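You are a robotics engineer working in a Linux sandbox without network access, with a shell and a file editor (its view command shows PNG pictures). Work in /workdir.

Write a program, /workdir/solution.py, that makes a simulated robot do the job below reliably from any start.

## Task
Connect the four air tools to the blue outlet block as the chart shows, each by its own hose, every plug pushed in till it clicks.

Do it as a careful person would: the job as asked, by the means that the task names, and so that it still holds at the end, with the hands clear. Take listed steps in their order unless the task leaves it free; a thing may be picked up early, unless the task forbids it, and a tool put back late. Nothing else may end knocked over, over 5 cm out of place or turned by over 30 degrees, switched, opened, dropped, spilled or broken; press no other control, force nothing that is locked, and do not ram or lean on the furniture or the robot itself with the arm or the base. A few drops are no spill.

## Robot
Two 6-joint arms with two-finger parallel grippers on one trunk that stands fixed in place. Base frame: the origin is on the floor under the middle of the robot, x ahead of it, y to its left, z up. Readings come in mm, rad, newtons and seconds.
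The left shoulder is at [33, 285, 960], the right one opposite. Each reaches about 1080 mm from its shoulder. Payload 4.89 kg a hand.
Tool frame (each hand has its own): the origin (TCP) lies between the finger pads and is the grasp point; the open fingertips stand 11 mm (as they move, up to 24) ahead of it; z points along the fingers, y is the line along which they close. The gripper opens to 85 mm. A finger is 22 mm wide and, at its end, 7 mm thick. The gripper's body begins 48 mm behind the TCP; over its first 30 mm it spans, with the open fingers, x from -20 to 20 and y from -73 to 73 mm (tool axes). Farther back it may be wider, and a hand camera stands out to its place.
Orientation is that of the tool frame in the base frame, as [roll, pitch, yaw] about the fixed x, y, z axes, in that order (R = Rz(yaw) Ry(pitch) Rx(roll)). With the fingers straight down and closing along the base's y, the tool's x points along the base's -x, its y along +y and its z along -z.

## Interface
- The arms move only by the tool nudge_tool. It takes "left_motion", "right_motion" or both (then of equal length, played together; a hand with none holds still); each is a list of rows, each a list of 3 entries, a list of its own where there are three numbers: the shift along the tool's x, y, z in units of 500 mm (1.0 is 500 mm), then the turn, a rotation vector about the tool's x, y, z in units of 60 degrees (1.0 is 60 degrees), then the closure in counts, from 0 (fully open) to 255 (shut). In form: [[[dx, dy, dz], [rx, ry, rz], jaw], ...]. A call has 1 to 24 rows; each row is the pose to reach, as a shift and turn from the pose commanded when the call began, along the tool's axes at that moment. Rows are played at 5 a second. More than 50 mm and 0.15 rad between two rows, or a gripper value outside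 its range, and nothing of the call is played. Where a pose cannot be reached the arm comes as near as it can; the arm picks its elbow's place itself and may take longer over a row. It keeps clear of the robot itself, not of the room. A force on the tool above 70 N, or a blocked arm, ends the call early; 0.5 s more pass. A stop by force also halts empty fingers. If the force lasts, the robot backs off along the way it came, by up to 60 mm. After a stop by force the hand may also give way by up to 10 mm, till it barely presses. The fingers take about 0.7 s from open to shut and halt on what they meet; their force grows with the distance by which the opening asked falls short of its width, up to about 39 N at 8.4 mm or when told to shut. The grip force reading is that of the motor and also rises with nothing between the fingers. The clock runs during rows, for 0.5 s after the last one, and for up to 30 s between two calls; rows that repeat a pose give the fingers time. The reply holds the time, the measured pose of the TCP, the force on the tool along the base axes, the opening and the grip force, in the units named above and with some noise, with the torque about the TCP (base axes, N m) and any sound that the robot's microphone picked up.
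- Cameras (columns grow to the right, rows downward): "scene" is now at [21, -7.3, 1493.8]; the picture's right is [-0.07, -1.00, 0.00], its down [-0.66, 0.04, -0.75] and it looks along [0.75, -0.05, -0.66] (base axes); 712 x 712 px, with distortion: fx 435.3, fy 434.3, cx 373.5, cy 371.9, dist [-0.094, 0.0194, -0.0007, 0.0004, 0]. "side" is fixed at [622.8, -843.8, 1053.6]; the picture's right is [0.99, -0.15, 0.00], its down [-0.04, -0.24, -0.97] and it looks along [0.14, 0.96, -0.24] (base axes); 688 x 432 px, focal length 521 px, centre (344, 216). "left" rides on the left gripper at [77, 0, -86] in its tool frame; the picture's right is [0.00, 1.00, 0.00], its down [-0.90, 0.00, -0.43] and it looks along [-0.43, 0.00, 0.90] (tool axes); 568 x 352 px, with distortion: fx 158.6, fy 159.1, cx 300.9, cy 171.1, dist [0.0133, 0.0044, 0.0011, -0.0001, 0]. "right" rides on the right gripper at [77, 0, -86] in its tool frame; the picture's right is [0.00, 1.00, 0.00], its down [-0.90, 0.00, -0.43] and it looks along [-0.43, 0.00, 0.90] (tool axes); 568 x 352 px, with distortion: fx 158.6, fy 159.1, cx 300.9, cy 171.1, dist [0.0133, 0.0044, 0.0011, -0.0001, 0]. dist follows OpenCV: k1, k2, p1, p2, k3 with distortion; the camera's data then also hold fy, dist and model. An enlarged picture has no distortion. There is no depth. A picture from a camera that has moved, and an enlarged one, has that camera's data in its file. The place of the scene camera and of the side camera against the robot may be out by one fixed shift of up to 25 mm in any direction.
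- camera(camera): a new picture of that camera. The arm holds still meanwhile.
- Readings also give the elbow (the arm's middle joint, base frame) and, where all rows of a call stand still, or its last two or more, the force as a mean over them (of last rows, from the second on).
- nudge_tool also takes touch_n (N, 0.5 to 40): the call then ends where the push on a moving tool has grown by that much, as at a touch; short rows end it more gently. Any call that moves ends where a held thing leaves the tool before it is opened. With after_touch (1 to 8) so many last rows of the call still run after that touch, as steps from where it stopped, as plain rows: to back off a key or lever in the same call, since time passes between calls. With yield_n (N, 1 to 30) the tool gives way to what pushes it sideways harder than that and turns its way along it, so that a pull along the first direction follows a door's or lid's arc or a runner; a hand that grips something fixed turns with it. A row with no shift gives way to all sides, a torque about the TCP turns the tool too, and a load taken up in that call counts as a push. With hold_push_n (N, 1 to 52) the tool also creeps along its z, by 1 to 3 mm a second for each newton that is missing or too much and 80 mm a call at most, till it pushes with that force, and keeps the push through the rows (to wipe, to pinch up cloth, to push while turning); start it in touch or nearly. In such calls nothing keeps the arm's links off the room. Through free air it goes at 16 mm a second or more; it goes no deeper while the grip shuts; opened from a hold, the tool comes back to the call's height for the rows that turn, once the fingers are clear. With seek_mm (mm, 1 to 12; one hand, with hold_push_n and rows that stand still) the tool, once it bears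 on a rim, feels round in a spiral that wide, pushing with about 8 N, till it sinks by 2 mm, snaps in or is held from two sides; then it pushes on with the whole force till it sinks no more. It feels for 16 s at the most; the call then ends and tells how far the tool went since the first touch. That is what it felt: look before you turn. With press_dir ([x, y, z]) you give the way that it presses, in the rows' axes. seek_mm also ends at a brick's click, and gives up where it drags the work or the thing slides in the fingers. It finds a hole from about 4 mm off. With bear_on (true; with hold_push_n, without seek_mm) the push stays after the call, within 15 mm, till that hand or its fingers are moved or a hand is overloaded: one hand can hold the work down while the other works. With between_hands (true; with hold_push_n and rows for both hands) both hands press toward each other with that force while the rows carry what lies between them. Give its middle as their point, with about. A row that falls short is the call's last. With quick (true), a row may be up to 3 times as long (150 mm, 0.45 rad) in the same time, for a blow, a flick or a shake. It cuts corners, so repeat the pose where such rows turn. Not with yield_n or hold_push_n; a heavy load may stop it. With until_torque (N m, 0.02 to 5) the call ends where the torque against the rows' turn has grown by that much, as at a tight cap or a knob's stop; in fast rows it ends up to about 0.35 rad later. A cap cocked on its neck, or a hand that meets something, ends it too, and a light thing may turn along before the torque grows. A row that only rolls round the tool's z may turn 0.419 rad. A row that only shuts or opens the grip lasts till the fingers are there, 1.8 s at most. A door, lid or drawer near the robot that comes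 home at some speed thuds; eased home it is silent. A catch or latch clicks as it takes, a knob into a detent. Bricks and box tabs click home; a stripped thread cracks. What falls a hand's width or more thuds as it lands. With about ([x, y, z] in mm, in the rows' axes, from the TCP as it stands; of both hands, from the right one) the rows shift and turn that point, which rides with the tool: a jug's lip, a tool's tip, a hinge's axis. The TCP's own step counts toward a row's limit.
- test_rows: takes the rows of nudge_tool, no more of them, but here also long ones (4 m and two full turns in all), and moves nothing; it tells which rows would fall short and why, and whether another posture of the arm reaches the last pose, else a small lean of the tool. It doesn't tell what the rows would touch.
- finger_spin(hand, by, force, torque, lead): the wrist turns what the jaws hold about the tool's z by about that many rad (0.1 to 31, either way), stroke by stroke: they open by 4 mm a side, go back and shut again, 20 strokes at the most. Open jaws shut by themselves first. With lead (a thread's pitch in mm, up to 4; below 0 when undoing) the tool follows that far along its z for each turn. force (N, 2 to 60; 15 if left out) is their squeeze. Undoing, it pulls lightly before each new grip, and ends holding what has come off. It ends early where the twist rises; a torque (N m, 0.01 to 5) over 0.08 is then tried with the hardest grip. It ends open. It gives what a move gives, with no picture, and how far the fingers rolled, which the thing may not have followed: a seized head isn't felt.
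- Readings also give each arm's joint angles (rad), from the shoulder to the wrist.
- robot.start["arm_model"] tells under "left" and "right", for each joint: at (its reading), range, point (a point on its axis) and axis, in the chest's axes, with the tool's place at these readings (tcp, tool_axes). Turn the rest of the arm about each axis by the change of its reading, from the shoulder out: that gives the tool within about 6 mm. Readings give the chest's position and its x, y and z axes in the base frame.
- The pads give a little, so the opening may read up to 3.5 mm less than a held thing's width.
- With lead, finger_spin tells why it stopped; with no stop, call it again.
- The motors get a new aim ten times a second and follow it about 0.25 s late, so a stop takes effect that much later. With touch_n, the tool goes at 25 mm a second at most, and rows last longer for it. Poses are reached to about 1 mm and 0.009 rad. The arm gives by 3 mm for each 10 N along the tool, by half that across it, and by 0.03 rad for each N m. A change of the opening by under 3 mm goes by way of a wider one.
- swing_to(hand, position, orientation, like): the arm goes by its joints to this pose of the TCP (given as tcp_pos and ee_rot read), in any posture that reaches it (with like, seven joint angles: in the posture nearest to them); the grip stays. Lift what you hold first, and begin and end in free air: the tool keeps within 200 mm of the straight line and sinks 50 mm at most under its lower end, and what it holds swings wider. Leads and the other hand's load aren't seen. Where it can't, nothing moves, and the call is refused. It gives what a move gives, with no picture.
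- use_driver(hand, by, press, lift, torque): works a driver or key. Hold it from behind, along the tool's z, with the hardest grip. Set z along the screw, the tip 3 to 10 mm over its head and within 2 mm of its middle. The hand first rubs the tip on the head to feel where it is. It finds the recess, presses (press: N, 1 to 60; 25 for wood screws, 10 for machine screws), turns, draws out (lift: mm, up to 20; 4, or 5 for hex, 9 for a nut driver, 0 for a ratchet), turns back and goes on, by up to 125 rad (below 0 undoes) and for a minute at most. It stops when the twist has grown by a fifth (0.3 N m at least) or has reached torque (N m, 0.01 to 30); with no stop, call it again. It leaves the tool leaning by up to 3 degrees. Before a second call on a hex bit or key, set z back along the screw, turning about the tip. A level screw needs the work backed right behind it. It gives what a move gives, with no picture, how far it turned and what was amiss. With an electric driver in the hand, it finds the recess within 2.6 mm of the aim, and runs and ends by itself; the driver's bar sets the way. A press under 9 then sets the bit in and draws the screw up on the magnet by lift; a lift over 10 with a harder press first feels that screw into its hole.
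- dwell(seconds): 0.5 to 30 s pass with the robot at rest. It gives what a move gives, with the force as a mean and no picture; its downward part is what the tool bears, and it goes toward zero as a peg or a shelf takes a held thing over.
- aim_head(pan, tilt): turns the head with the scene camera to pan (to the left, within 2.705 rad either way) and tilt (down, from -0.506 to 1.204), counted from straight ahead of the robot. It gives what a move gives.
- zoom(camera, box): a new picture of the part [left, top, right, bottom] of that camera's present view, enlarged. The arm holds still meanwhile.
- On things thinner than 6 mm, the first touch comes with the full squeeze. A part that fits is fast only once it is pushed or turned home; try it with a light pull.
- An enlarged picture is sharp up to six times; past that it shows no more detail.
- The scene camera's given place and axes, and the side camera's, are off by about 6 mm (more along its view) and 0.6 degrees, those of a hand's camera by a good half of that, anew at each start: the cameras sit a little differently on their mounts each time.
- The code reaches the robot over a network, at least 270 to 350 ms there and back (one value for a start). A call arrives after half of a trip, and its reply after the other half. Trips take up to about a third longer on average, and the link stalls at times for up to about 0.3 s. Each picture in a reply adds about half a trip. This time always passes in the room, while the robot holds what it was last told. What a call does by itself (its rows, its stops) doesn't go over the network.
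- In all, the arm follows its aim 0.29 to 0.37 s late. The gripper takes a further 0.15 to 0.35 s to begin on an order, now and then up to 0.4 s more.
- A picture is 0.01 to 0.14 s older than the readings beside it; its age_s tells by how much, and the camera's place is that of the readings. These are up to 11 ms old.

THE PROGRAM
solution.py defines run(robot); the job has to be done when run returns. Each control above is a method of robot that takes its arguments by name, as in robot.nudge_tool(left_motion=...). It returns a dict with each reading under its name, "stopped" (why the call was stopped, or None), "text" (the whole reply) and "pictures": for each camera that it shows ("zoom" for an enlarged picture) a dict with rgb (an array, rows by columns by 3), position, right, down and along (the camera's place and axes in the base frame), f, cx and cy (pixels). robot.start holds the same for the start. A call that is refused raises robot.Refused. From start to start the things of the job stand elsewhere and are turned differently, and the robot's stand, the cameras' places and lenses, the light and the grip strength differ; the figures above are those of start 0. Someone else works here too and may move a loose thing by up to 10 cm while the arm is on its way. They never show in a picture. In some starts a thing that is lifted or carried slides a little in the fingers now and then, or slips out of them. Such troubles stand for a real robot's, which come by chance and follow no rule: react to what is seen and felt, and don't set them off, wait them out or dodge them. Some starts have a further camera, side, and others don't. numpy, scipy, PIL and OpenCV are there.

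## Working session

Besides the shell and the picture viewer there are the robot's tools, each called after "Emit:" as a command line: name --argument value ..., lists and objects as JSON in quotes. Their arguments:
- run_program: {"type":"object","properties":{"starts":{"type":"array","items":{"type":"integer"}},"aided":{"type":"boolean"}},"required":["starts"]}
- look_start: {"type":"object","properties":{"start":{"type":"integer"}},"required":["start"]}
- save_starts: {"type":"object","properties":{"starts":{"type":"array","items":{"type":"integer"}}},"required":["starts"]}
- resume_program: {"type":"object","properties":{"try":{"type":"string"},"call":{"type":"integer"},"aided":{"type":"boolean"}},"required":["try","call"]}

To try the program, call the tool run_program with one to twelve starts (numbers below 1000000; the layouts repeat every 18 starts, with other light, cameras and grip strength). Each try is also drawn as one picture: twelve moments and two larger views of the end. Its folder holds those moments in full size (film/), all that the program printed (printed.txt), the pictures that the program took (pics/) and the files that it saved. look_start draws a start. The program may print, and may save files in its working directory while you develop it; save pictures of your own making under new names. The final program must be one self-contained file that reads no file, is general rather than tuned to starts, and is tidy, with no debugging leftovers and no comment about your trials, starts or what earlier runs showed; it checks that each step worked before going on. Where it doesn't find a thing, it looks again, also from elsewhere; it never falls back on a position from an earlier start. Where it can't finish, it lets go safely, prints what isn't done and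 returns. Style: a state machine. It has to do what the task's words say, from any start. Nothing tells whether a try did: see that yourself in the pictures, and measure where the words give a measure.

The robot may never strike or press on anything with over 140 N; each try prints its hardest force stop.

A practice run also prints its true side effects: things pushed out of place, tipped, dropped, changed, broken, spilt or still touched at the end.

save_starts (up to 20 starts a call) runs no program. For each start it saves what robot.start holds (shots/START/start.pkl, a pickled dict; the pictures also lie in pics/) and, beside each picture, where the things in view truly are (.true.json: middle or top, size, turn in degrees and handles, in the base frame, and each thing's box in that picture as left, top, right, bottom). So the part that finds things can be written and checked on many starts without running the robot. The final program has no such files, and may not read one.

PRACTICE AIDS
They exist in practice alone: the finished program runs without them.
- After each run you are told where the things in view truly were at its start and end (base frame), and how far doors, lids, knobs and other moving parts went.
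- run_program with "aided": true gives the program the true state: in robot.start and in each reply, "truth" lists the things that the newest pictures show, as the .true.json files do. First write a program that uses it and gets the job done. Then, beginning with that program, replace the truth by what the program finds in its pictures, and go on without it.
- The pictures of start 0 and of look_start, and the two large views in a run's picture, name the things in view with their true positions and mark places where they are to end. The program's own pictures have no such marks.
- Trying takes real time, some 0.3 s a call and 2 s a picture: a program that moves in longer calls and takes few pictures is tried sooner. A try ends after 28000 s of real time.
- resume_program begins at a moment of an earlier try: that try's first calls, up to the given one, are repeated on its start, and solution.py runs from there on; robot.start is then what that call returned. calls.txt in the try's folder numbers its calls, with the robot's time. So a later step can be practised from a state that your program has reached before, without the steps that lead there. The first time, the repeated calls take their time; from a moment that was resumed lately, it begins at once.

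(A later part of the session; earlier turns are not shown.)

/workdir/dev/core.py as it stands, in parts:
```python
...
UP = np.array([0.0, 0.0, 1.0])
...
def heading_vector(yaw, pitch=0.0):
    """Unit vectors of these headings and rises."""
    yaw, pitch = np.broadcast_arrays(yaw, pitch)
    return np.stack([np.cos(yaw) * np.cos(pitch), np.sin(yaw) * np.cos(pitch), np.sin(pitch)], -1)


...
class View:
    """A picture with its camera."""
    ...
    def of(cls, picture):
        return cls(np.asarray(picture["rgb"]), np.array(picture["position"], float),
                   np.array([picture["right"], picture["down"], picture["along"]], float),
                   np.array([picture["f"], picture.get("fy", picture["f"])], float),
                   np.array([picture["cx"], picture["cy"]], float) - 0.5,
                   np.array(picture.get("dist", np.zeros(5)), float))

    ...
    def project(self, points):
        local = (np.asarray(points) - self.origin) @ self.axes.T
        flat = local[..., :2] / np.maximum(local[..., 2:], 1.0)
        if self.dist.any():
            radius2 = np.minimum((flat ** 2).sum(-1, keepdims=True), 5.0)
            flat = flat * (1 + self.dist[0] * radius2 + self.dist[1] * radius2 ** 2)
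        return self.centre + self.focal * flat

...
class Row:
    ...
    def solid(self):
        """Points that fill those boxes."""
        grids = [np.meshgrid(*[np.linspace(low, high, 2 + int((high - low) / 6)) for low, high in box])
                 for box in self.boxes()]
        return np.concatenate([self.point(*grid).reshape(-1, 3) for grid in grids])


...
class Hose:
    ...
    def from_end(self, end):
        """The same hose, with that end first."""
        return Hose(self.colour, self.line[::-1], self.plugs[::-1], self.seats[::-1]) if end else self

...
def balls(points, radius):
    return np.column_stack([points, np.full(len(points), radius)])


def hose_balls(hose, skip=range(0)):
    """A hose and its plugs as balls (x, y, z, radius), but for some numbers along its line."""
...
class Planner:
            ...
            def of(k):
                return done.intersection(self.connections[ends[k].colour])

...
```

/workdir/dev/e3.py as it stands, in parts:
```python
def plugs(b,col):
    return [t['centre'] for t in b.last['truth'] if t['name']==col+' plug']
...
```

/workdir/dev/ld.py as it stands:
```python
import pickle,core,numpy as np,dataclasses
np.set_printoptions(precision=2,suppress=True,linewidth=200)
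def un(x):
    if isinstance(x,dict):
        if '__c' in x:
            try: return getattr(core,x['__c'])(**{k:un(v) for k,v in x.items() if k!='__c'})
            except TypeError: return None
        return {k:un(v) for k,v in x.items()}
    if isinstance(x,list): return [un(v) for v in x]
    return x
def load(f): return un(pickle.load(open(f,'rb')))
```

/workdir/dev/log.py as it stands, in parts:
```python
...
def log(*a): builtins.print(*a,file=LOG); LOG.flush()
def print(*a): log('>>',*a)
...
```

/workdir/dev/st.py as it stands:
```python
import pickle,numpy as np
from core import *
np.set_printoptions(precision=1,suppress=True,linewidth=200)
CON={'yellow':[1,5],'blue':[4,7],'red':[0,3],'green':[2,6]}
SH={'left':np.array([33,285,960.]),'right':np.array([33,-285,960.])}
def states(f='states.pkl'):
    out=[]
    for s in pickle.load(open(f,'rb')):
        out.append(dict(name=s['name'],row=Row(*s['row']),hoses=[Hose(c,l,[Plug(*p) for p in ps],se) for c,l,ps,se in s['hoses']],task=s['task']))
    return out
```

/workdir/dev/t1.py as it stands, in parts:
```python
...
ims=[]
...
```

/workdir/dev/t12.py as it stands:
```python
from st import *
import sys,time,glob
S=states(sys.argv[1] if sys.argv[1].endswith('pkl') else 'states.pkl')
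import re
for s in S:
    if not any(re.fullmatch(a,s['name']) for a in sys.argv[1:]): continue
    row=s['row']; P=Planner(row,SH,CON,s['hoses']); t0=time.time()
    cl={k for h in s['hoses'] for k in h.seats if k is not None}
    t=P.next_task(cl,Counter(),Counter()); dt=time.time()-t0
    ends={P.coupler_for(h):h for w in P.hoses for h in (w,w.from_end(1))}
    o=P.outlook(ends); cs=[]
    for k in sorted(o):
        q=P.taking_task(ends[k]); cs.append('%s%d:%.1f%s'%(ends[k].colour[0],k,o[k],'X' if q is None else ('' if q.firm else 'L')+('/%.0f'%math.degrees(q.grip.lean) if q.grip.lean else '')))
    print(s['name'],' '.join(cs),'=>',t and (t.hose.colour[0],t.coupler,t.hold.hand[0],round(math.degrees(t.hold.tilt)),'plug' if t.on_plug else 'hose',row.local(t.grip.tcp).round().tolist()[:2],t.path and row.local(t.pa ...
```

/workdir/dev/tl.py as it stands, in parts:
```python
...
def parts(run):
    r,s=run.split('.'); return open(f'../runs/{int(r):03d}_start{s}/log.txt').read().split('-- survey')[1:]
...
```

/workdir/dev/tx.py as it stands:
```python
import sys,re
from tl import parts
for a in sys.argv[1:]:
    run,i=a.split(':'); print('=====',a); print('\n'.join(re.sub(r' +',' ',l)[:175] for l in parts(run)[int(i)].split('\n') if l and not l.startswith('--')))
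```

View /workdir/dev/a.png

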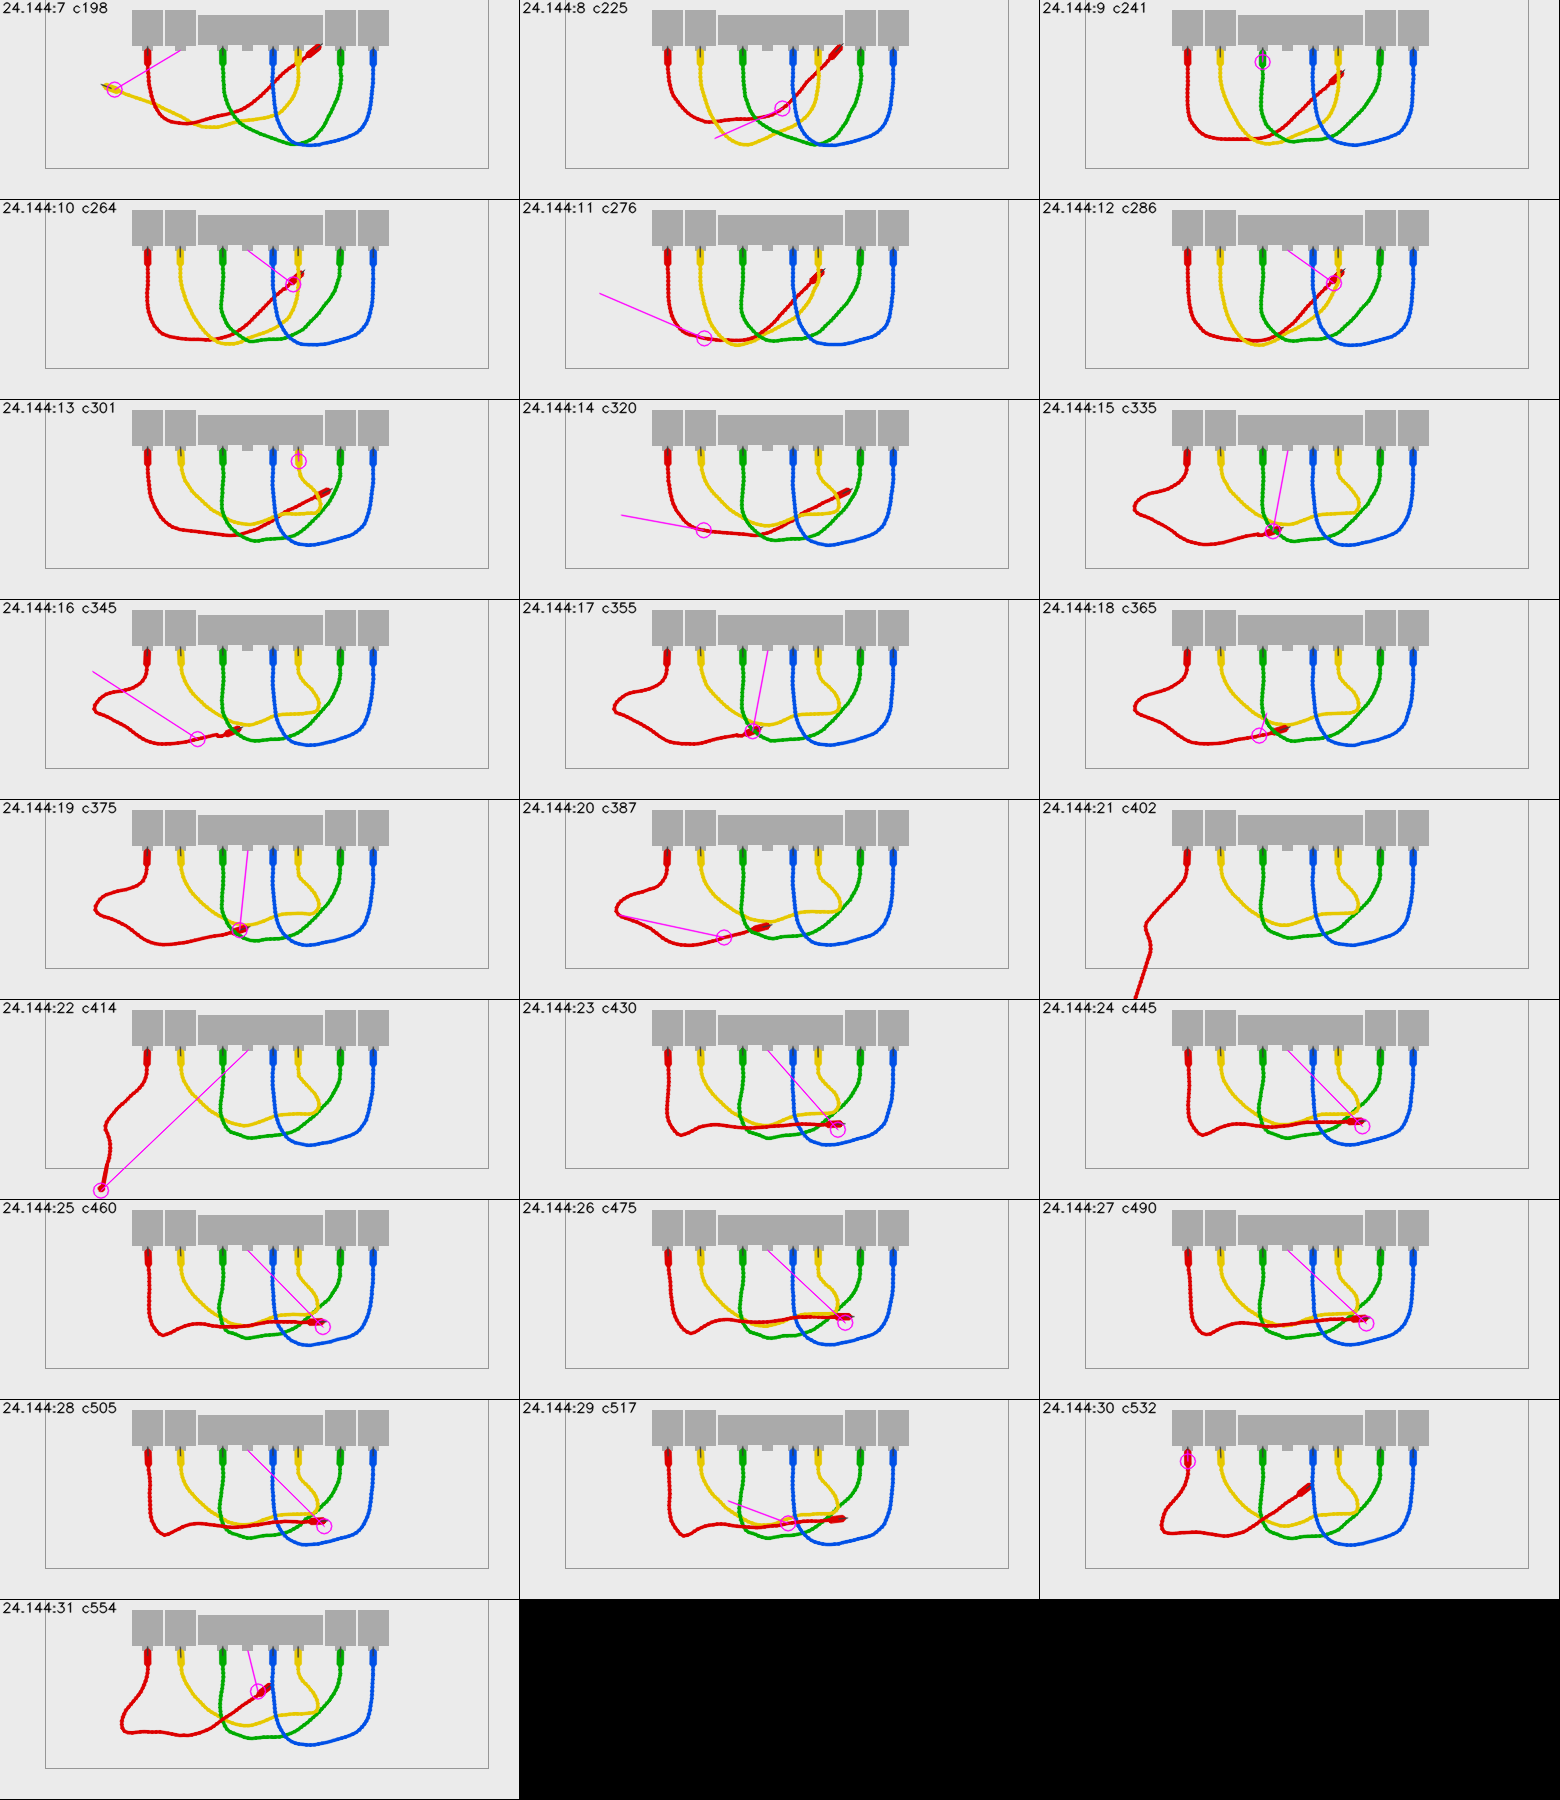

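```bash
cd /workdir/dev && export OMP_NUM_THREADS=1; cat tl.py; cat > t40.py <<'EOF'
import glob,re,collections,sys
from tl import parts
C=collections.defaultdict(collections.Counter); ex=collections.defaultdict(list)
for f in sorted(glob.glob('../runs/0*_start*/log.txt')):
    name=f.split('/')[2]; r=int(name[:3]); n=f'{r}.{name[9:]}'
    if r<int(sys.argv[1]): continue
    for i,p in enumerate(parts(n)):
        m=re.search(r'TASK (\w+) (\d) (\w+) tilt (\S+) lean (\S+) (\w+) place.*?\] \[.*?\] ?(\w*)',p)
        if not m: continue
        kind=m.group(6)+' '+m.group(7)
        says=[re.sub(r'The \w+ hose:? ','',s)[:32] for s in re.findall(r'>> (The .*)',p)]
        out='clicked' if says and 'clicked' in says[0] else says[0] if says else ('left tool' if 'left the tool' in p else 'done')
        C[kind][out]+=1; ex[kind,out].append(f'{n}:{i}')
for k in C:
    print(k,sum(C[k].values()))
    for o,c in C[k].most_common(): print('    ',c,o,' '.join(ex[k,o][-9:]) if o not in('clicked','done') else '')
EOF
python t40.py 18
```

```text
"""compact task list of a run from its log: tl.py 16.72[:from[:to]]"""
import re,sys
def parts(run):
    r,s=run.split('.'); return open(f'../runs/{int(r):03d}_start{s}/log.txt').read().split('-- survey')[1:]
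if __name__=='__main__':
  for a in sys.argv[1:]:
    run,*r=a.split(':'); lo=int(r[0]) if r else 0; hi=int(r[1]) if len(r)>1 else 99
    for i,txt in enumerate(parts(run)):
        m=re.search(r'TASK (.*)',txt)
        if not m or not lo<=i<=hi: continue
        m=re.sub(r'tilt 0 |lean 0 |place \[.*?\] ','',m.group(1)); m=re.sub(r' +',' ',re.sub(r'\.\d?','',m)).replace('[ ','[').replace(' ]',']')
        col,k=m.split()[:2]; h=re.search(r'    %s \d+ (.*)'%col,txt).group(1)
        seats=re.search(r'\[(\w+), (\w+)\]',h).groups(); T=any(s not in('None',k) for s in seats)
        pl=[re.sub(r' +',' ',re.sub(r'\.\d?','',p)).strip() for p,s in zip(re.findall(r'\[([-\d. ]+)\] y',h),seats) if s=='None']
        says=[re.sub(r'The \w+ hose:? ?|has |into coupler \d\.','',x) for x in re.findall(r'>> (.*)',txt) if 'connected' not in x and 'NOT' not in x and 'aside' not in x]
        ex=''
        for st in ('lay_down','carry','withdraw'):
            for blk in re.findall(r'-- %s.*\n((?:   c.*\n|>>.*\n)+)'%st,txt):
                for l in blk.split('\n'):
                    f=re.search(r'F \[(.*?)\]',l)
                    if f:
                        F=sum(float(v)**2 for v in f.group(1).split())**.5
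                        if F>(4.5 if st!='withdraw' else 2.5) or 'pop' in l or 'thud' in l or ('stopped' in l and 'row' in l and st!='withdraw' and F>2.5): ex+=' %s:F%.0f%s'%(st[0],F,''.join(w for w in('pop','thud','stopped') if w in l))
        print(f'{run}:{i}','T' if T else '-',m,('plug '+'/'.join(pl)) if 'DRAW' in m else '','|',*says,ex)
firm  540
     472 clicked 
     32 done 
     17 the plug slipped out. 20.110:7 20.113:1 20.113:7 21.124:2 21.125:6 24.140:4 24.142:2 24.143:4 24.147:3
     13 the plug didn't snap in. 18.97:0 19.73:13 19.74:19 19.74:20 19.74:22 19.75:14 19.86:10 20.113:12 20.113:15
     4 the plug doesn't go in. 18.91:8 19.74:5 19.75:13 24.139:6
     1 the fingers didn't close on it a 20.102:10
     1 the plug has shifted in the fing 24.146:6
light  51
     46 done 
     3 left tool 18.90:9 20.107:13 24.144:25
     2 the fingers didn't close on it a 19.84:24 24.144:28
hose  112
     95 done 
     12 it isn't where it was. 18.92:18 18.92:22 18.92:28 18.92:30 18.92:32 18.92:34 18.92:36 18.92:38 18.92:40
     4 the fingers landed on something. 21.124:13 24.144:11 24.144:16 24.144:18
     1 the fingers didn't close on it a 18.92:24
firm INMOUTH 32
     31 clicked 
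     1 the plug doesn't go in. 18.91:11
light HANG 26
     26 done 
light SHOVE 33
     13 the fingers didn't close on it a 21.118:8 21.124:12 21.124:14 21.125:8 24.141:8 24.141:10 24.142:9 24.144:10 24.144:19
     11 done 
     8 the fingers landed on something. 19.75:8 19.78:15 20.102:9 21.124:19 24.142:11 24.144:15 24.144:17 24.147:8
     1 the plug isn't where it was. 21.124:10
```

```bash
cd /workdir/dev && export OMP_NUM_THREADS=1; cat > t41.py <<'EOF'
import glob,re,collections,sys
L=collections.defaultdict(list)
for f in sorted(glob.glob('../runs/0*_start*/log.txt')):
    name=f.split('/')[2]; r=int(name[:3]); s=int(name[9:])
    if r<int(sys.argv[1]) or r==19: continue
    t=open(f).read(); T=re.findall(r'TASK (\w)\w+ (\d)',t)
    c=collections.Counter(a+b for a,b in T); w=c.most_common(1)[0]
    L[s%18].append(f'{r}.{s}:{len(T)}'+(f'({w[0]}x{w[1]})' if w[1]>3 else ''))
for k in sorted(L): print(k,' '.join(L[k]))
EOF
python t41.py 14; python ev2.py; python t12.py states2.pkl '24.144:[0-7]' '21.124:([0-9]|10)'; python top.py 24.144:0:7 21.124:0:9
```

```text
0 14.36:15 15.54:11(r3x4) 16.72:22(y1x9) 17.72:17(y1x8) 18.90:12(r3x5) 20.108:12 24.144:31(r3x21)
1 14.37:9 16.73:11(g6x4) 17.73:21(y1x13) 18.91:13 20.109:8 24.145:8
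2 14.38:8 16.74:8 17.74:26(g2x10) 18.92:24(b7x17) 20.110:9 24.146:9
3 14.39:10 16.75:13(y5x4) 17.75:26(r3x13) 18.93:10 20.111:11 24.147:14(r3x6)
4 14.58:8 16.76:19(g2x8) 17.76:26(g6x15) 18.94:9 20.112:8 24.148:8
5 14.41:24(r3x8) 15.59:13 18.95:12 20.113:17(r3x7) 24.149:15(g2x4)
6 15.60:10 16.78:17(b4x7) 17.78:12(b4x5) 18.96:10 21.114:9
7 14.43:15(r3x5) 15.61:24(y5x11) 18.97:24(y5x12) 21.115:14(y5x4)
8 14.44:17(b7x7) 15.62:8 16.80:18(y5x7) 17.80:24(r0x8) 18.98:12(b7x5) 21.116:9
9 15.63:11(g6x4) 18.99:9 21.117:8
10 14.46:10 16.82:22(y5x9) 17.82:24(y1x11) 18.100:12(b4x4) 21.118:12(b4x4)
11 15.65:8 16.83:22(r0x8) 17.83:19(r0x8) 18.101:9 21.119:8
12 14.48:8 16.84:16(g2x5) 17.84:16(g6x5) 20.102:14(r3x7) 21.120:8 24.138:11(r3x4)
13 15.67:10 16.85:22(g6x14) 17.85:15(r0x6) 20.103:9 21.121:9 24.139:10
14 15.68:11 16.86:22(y5x5) 17.86:22(y5x12) 20.104:9 21.122:9 24.140:10
15 14.51:14(r3x5) 15.69:11 20.105:11 21.123:11 24.141:13(y1x5)
16 14.52:9 15.70:15(y5x5) 20.106:17(y5x5) 21.124:24(y5x12) 24.142:16(y5x6)
17 15.71:11 20.107:18(r3x9) 21.125:10 24.143:11Traceback (most recent call last):
  File "/workdir/dev/ev2.py", line 13, in <module>
    if d['kind']=='survey': d.pop('views'); S.append([un(d),None])
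       ~^^^^^^^^
KeyError: 'kind'
```

View /workdir/dev/a.png

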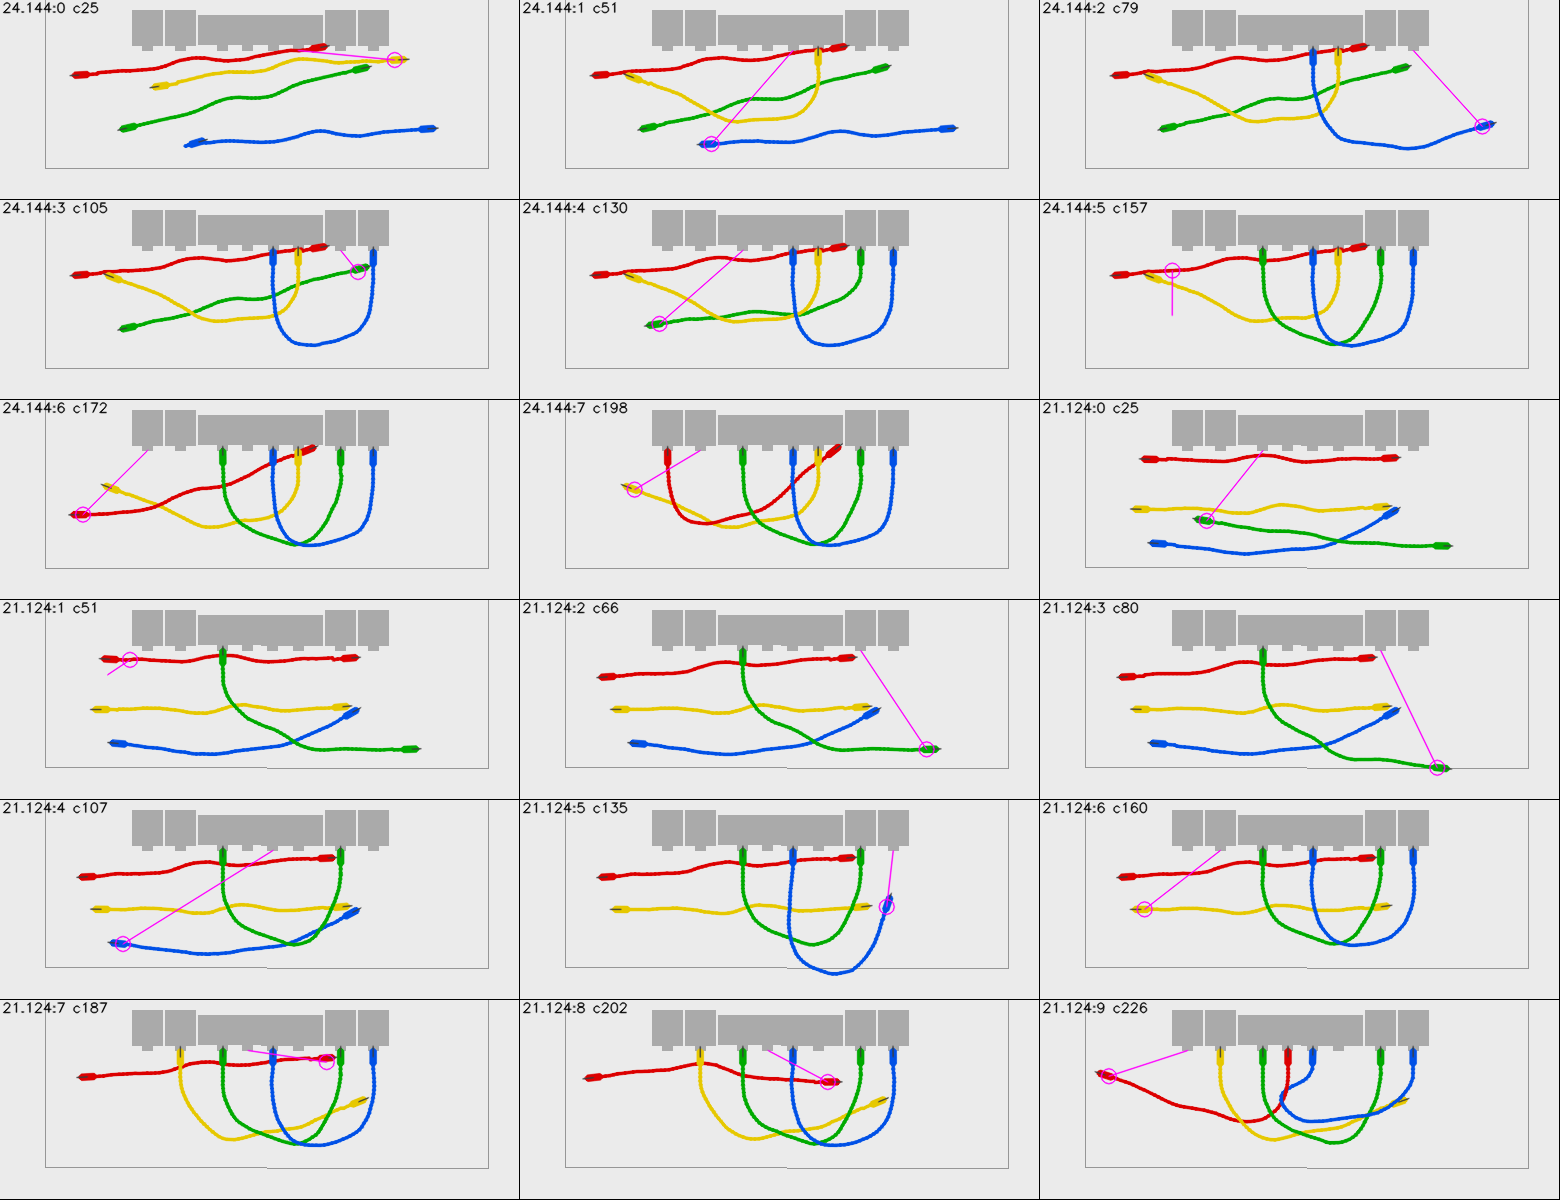

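```bash
cd /workdir/dev && export OMP_NUM_THREADS=1; rm ../runs/023_*/d.pkl; python ev2.py; cat st.py top.py | head -60; cat > t42.py <<'EOF'
from st import *
import re,sys
S=states('states2.pkl'); ims=[]
COL=dict(red=(0,0,220),yellow=(0,200,230),green=(0,170,0),blue=(220,80,0))
for s in S:
    t=s['task']
    if not t or 'SHOVE' not in t['txt'] or int(s['name'].split('.')[0])<18: continue
    h=[h for h in s['hoses'] if h.colour==t['colour']][0]
    if math.dist(h.line[0],t['line'][0])>1: h=h.from_end(1)
    p=h.plugs[0]; ax=heading_vector(p.yaw); fr=np.array([ax,np.cross(UP,ax)]); K=1.3
    im=np.full((200,240,3),235,np.uint8)
    def px(q): v=fr@(q-p.centre); return (int(130+K*v[0]),int(100-K*v[1]))
    B=np.vstack([np.c_[hose_balls(o),np.full(len(hose_balls(o)),list(COL).index(o.colour))] for o in s['hoses']]+[np.c_[balls(s['row'].solid(),3),np.full(len(s['row'].solid()),4)]])
    for b in B[np.argsort(B[:,2])]:
        c=(list(COL.values())+[(150,150,150)])[int(b[4])]; z=b[2]-s['row'].bench; f=min(z/60,0.7)
        cv2.circle(im,px(b[:3]),int(K*b[3]),tuple(int(v*(1-f)+255*f*0.8) for v in c),-1)
    for sd in(-1,1): cv2.rectangle(im,(int(130+K*-18),int(100+sd*K*10.5)),(int(130+K*4),int(100+sd*K*17.5)),(0,0,0),1)
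    o=t['says'][0][-24:] if t['says'] and 'aside' not in t['says'][0] else 'done'
    cv2.putText(im,s['name'],(2,12),0,0.42,(0,0,0),1); cv2.putText(im,o,(2,194),0,0.42,(0,0,0),1); im[:,-1]=0; im[-1]=0
    ims.append(im)
while len(ims)%7: ims.append(np.zeros_like(ims[0]))
cv2.imwrite('a.png',np.vstack([np.hstack(ims[i:i+7]) for i in range(0,len(ims),7)]))
EOF
python t42.py
```

```text
1953
import pickle,numpy as np
from core import *
np.set_printoptions(precision=1,suppress=True,linewidth=200)
CON={'yellow':[1,5],'blue':[4,7],'red':[0,3],'green':[2,6]}
SH={'left':np.array([33,285,960.]),'right':np.array([33,-285,960.])}
def states(f='states.pkl'):
    out=[]
    for s in pickle.load(open(f,'rb')):
        out.append(dict(name=s['name'],row=Row(*s['row']),hoses=[Hose(c,l,[Plug(*p) for p in ps],se) for c,l,ps,se in s['hoses']],task=s['task']))
    return out
"""top.py run.start[:from[:to]] : top-view sketches of the surveys with tasks"""
from ld import *
import sys,cv2
from core import *
COL={'red':(0,0,220),'yellow':(0,200,230),'green':(0,170,0),'blue':(230,80,0)}
def sketch(d,task,label,S=0.5):
    im=np.full((int(400*S),int(1040*S),3),235,np.uint8); row=d['row']
    def px(p):
        l=row.local(np.asarray(p)); return np.stack([(520-l[...,1])*S,(100-l[...,0])*S],-1)
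    I=lambda p: tuple(int(round(v*8)) for v in p)
    cv2.polylines(im,[px(row.point(np.array([100,-235,-235,100]),np.array([430,430,-455,-455]),0)).round().astype(np.int32)],False,(150,150,150),1)
    for b in row.boxes():
        cv2.fillConvexPoly(im,cv2.convexHull(px(row.point(*corners(*b))).round().astype(np.int32)),(170,170,170))
    segs=[]
    for h in d['hoses']:
        for a,b in zip(h.line[:-1],h.line[1:]): segs.append(((a[2]+b[2])/2,a,b,COL[h.colour],2))
        for p in h.plugs:
            if p.seen: segs.append((p.centre[2],p.centre-13*p.axis,p.centre+12*p.axis,COL[h.colour],5)); segs.append((p.centre[2],p.centre,p.centre+22*p.axis,(60,60,60),1))
    for z,a,b,c,w in sorted(segs,key=lambda s:s[0]): cv2.line(im,I(px(a)),I(px(b)),c,w,cv2.LINE_AA,3)
    if task:
        cv2.circle(im,I(px(task.grip.tcp)),60,(255,0,255),1,cv2.LINE_AA,3)
        goal=task.path[-1].tcp if task.path else row.holes[task.coupler]
        cv2.line(im,I(px(task.grip.tcp)),I(px(goal)),(255,0,255),1,cv2.LINE_AA,3)
    cv2.putText(im,label,(2,12),0,0.45,(0,0,0),1,cv2.LINE_AA); im[-1]=0; im[:,-1]=0
    return im
if __name__=='__main__':
  ims=[]
  for a in sys.argv[1:]:
    run,*rng=a.split(':'); r,s=run.split('.')
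    D=load(f'../runs/{int(r):03d}_start{s}/d.pkl'); S=[]
    for d in D:
        if d['kind']=='survey': S.append([d,None])
        if d['kind']=='task': S[-1][1]=d['task']
    lo=int(rng[0]) if rng else 0; hi=int(rng[1])+1 if len(rng)>1 else len(S) if not rng else lo+1
    for i in range(lo,min(hi,len(S))): ims.append(sketch(*S[i],f'{run}:{i} c{S[i][0]["call"]}'))
  while len(ims)%3: ims.append(ims[0]*0)
  cv2.imwrite('a.png',np.vstack([np.hstack(ims[i:i+3]) for i in range(0,len(ims),3)]))
```

View /workdir/dev/a.png

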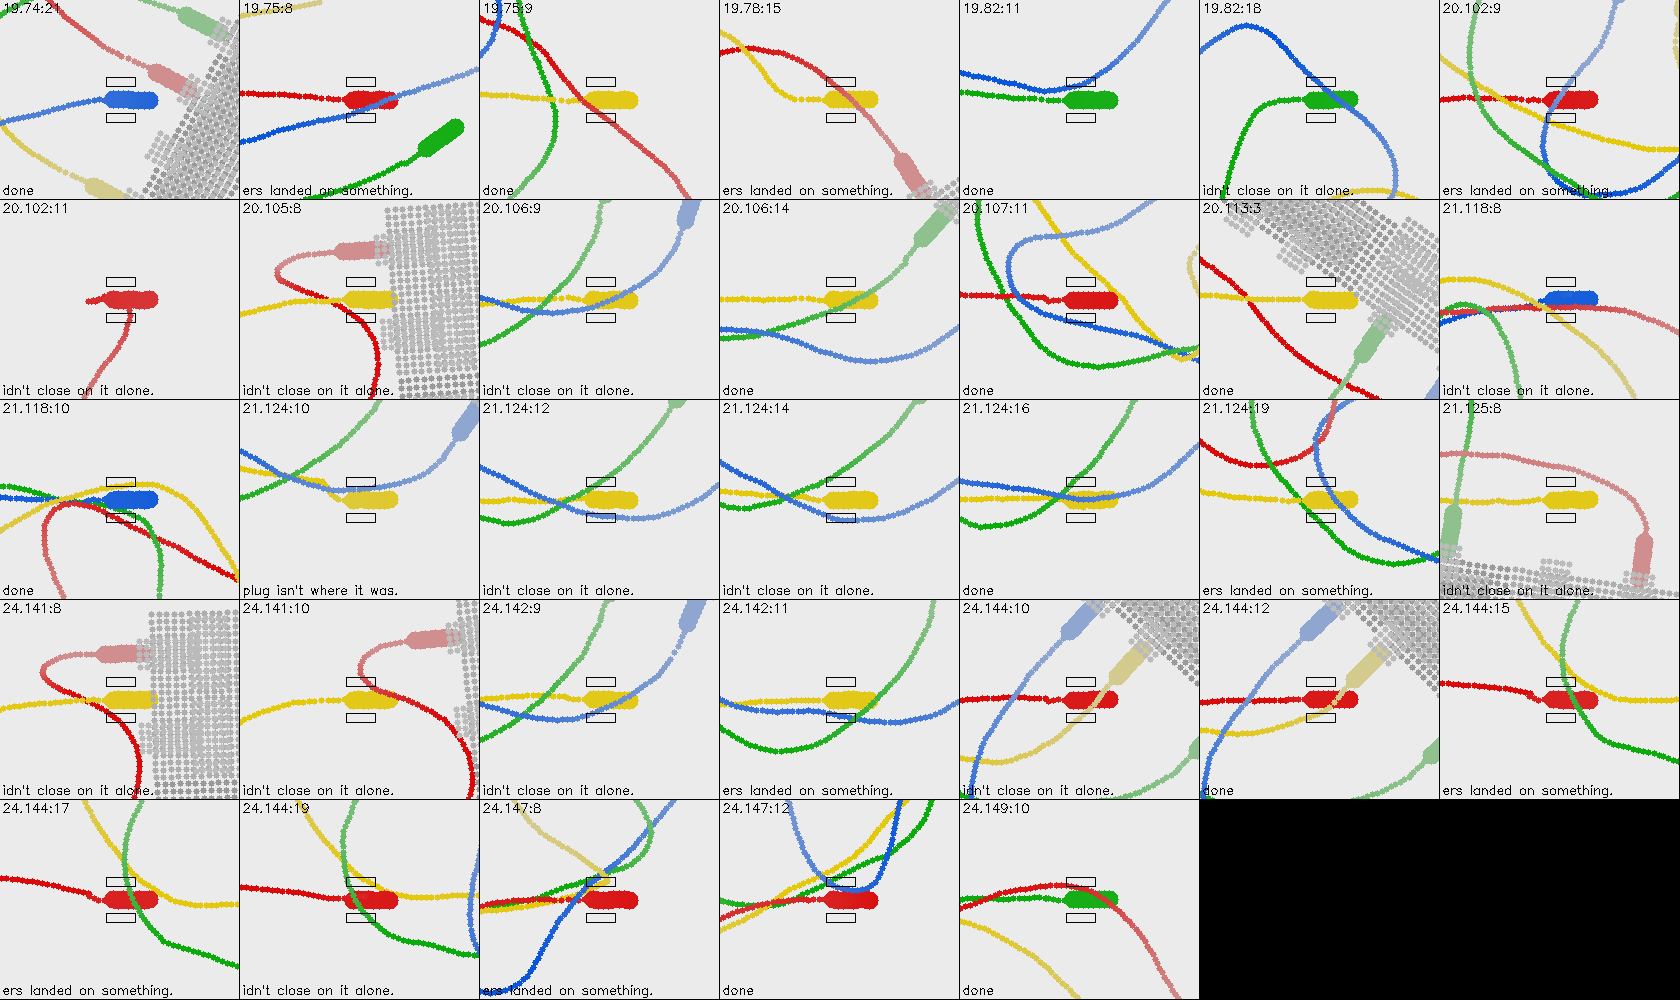

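```bash
cd /workdir/dev && export OMP_NUM_THREADS=1; cat ld.py; cat > t43.py <<'EOF'
from st import *
import re,sys,json,glob,os
from PIL import Image
S=states('states2.pkl'); ims=[]
def pic(run,call):
    r,s=run.split('.'); d=f'../runs/{int(r):03d}_start{s}/pics/'
    fs=sorted(glob.glob(d+'*_zoom.png')); return fs
for s in S:
    t=s['task']
    if not t or ' hose place' not in t['txt'] or int(s['name'].split('.')[0])<18: continue
    if 'landed' not in ' '.join(t['says']): continue
    run=s['name'].split(':')[0]
    best=None
    for f in pic(run,0):
        j=json.load(open(f[:-4]+'.json')); j=j.get('camera_data',j)
        d=math.dist(j['position'],t['grip']+141*UP)
        c=int(re.search(r'-- take c(\d+)',t['txt']).group(1)); k=int(os.path.basename(f)[:3])
        if d<90 and (best is None or abs(k-c*1.1)<best[0]) and abs(d-77)<6: best=(abs(k-c*1.1),f,j)
    f,j=best[1:]; print(s['name'],f)
    rgb=np.array(Image.open(f).convert('RGB')); v=View.of(dict(j,rgb=rgb))
    for p in t['line']: cv2.circle(rgb,tuple(v.project(p).round().astype(int).tolist()),1,(255,255,255),-1)
    cv2.circle(rgb,tuple(v.project(t['grip']-21*UP).round().astype(int).tolist()),4,(255,0,255),1)
    ims.append(cv2.resize(rgb,(568,352)))
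cv2.imwrite('a.png',np.vstack([np.hstack(ims[i:i+2]) for i in range(0,len(ims),2)])[...,::-1])
EOF
python t43.py; python tx.py 21.124:13 24.144:16 24.144:18 | grep -v "y.*p.*q"
```

```text
import pickle,core,numpy as np,dataclasses
np.set_printoptions(precision=2,suppress=True,linewidth=200)
def un(x):
    if isinstance(x,dict):
        if '__c' in x:
            try: return getattr(core,x['__c'])(**{k:un(v) for k,v in x.items() if k!='__c'})
            except TypeError: return None
        return {k:un(v) for k,v in x.items()}
    if isinstance(x,list): return [un(v) for v in x]
    return x
def load(f): return un(pickle.load(open(f,'rb')))
21.124:13 ../runs/021_start124/pics/335_zoom.png
24.144:11 ../runs/024_start144/pics/322_zoom.png
24.144:16 ../runs/024_start144/pics/395_zoom.png
24.144:18 ../runs/024_start144/pics/416_zoom.png
===== 21.124:13
 c283 t591
 TASK yellow 5 left tilt 0 lean 0 hose place [ 0. 0. 21.] [-190.8 23.3 24. ] DRAW to [-176.3 233.4 24. ]
 c292 t609 l 13 {'touch_n': 8.0} [692.1 84.3 764.2] e [0.5 0.3 3.1] F [-1.5 1. 6.5] gap 14.2 
>> The yellow hose: the fingers landed on something.
 place [ 0. 0. 21.] grip 0.1
 c293 t612 l 7 [690.9 84.2 862.1] e [-1.2 -0.2 -2.5] F [-0.3 0.2 0.4] gap 14.2 
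===== 24.144:16
 c339 t723
 TASK red 3 left tilt 0 lean 0 hose place [ 0. 0. 21.] [-177.2 125.9 24. ] DRAW to [-42.1 335.8 24. ]
 c348 t742 l 12 {'touch_n': 8.0} [705.3 85.9 764.2] e [0.6 0.6 3.5] F [-2. 0.5 6.9] gap 13.5 
>> The red hose: the fingers landed on something.
 place [ 0. 0. 21.] grip 0.1
 c349 t744 l 7 [704.3 85.2 862. ] e [-1. -0.8 -2.2] F [ 0. -0. 0.1] gap 13.5 
===== 24.144:18
 c359 t764
 TASK red 3 left tilt 0 lean 0 hose place [ 0. 0. 21.] [-170.3 82.6 24. ] DRAW to [-125.3 67.5 24. ]
 c368 t783 l 12 {'touch_n': 8.0} [713.1 42.9 764.3] e [1.5 0.9 3.6] F [-1.4 0.7 6.5] gap 13.7 
>> The red hose: the fingers landed on something.
 place [ 0. 0. 21.] grip 0.1
 c369 t785 l 7 [713.2 42.6 862.4] e [ 0.1 -0.4 -1.8] F [-0.3 0.3 0.5] gap 13.8 
```

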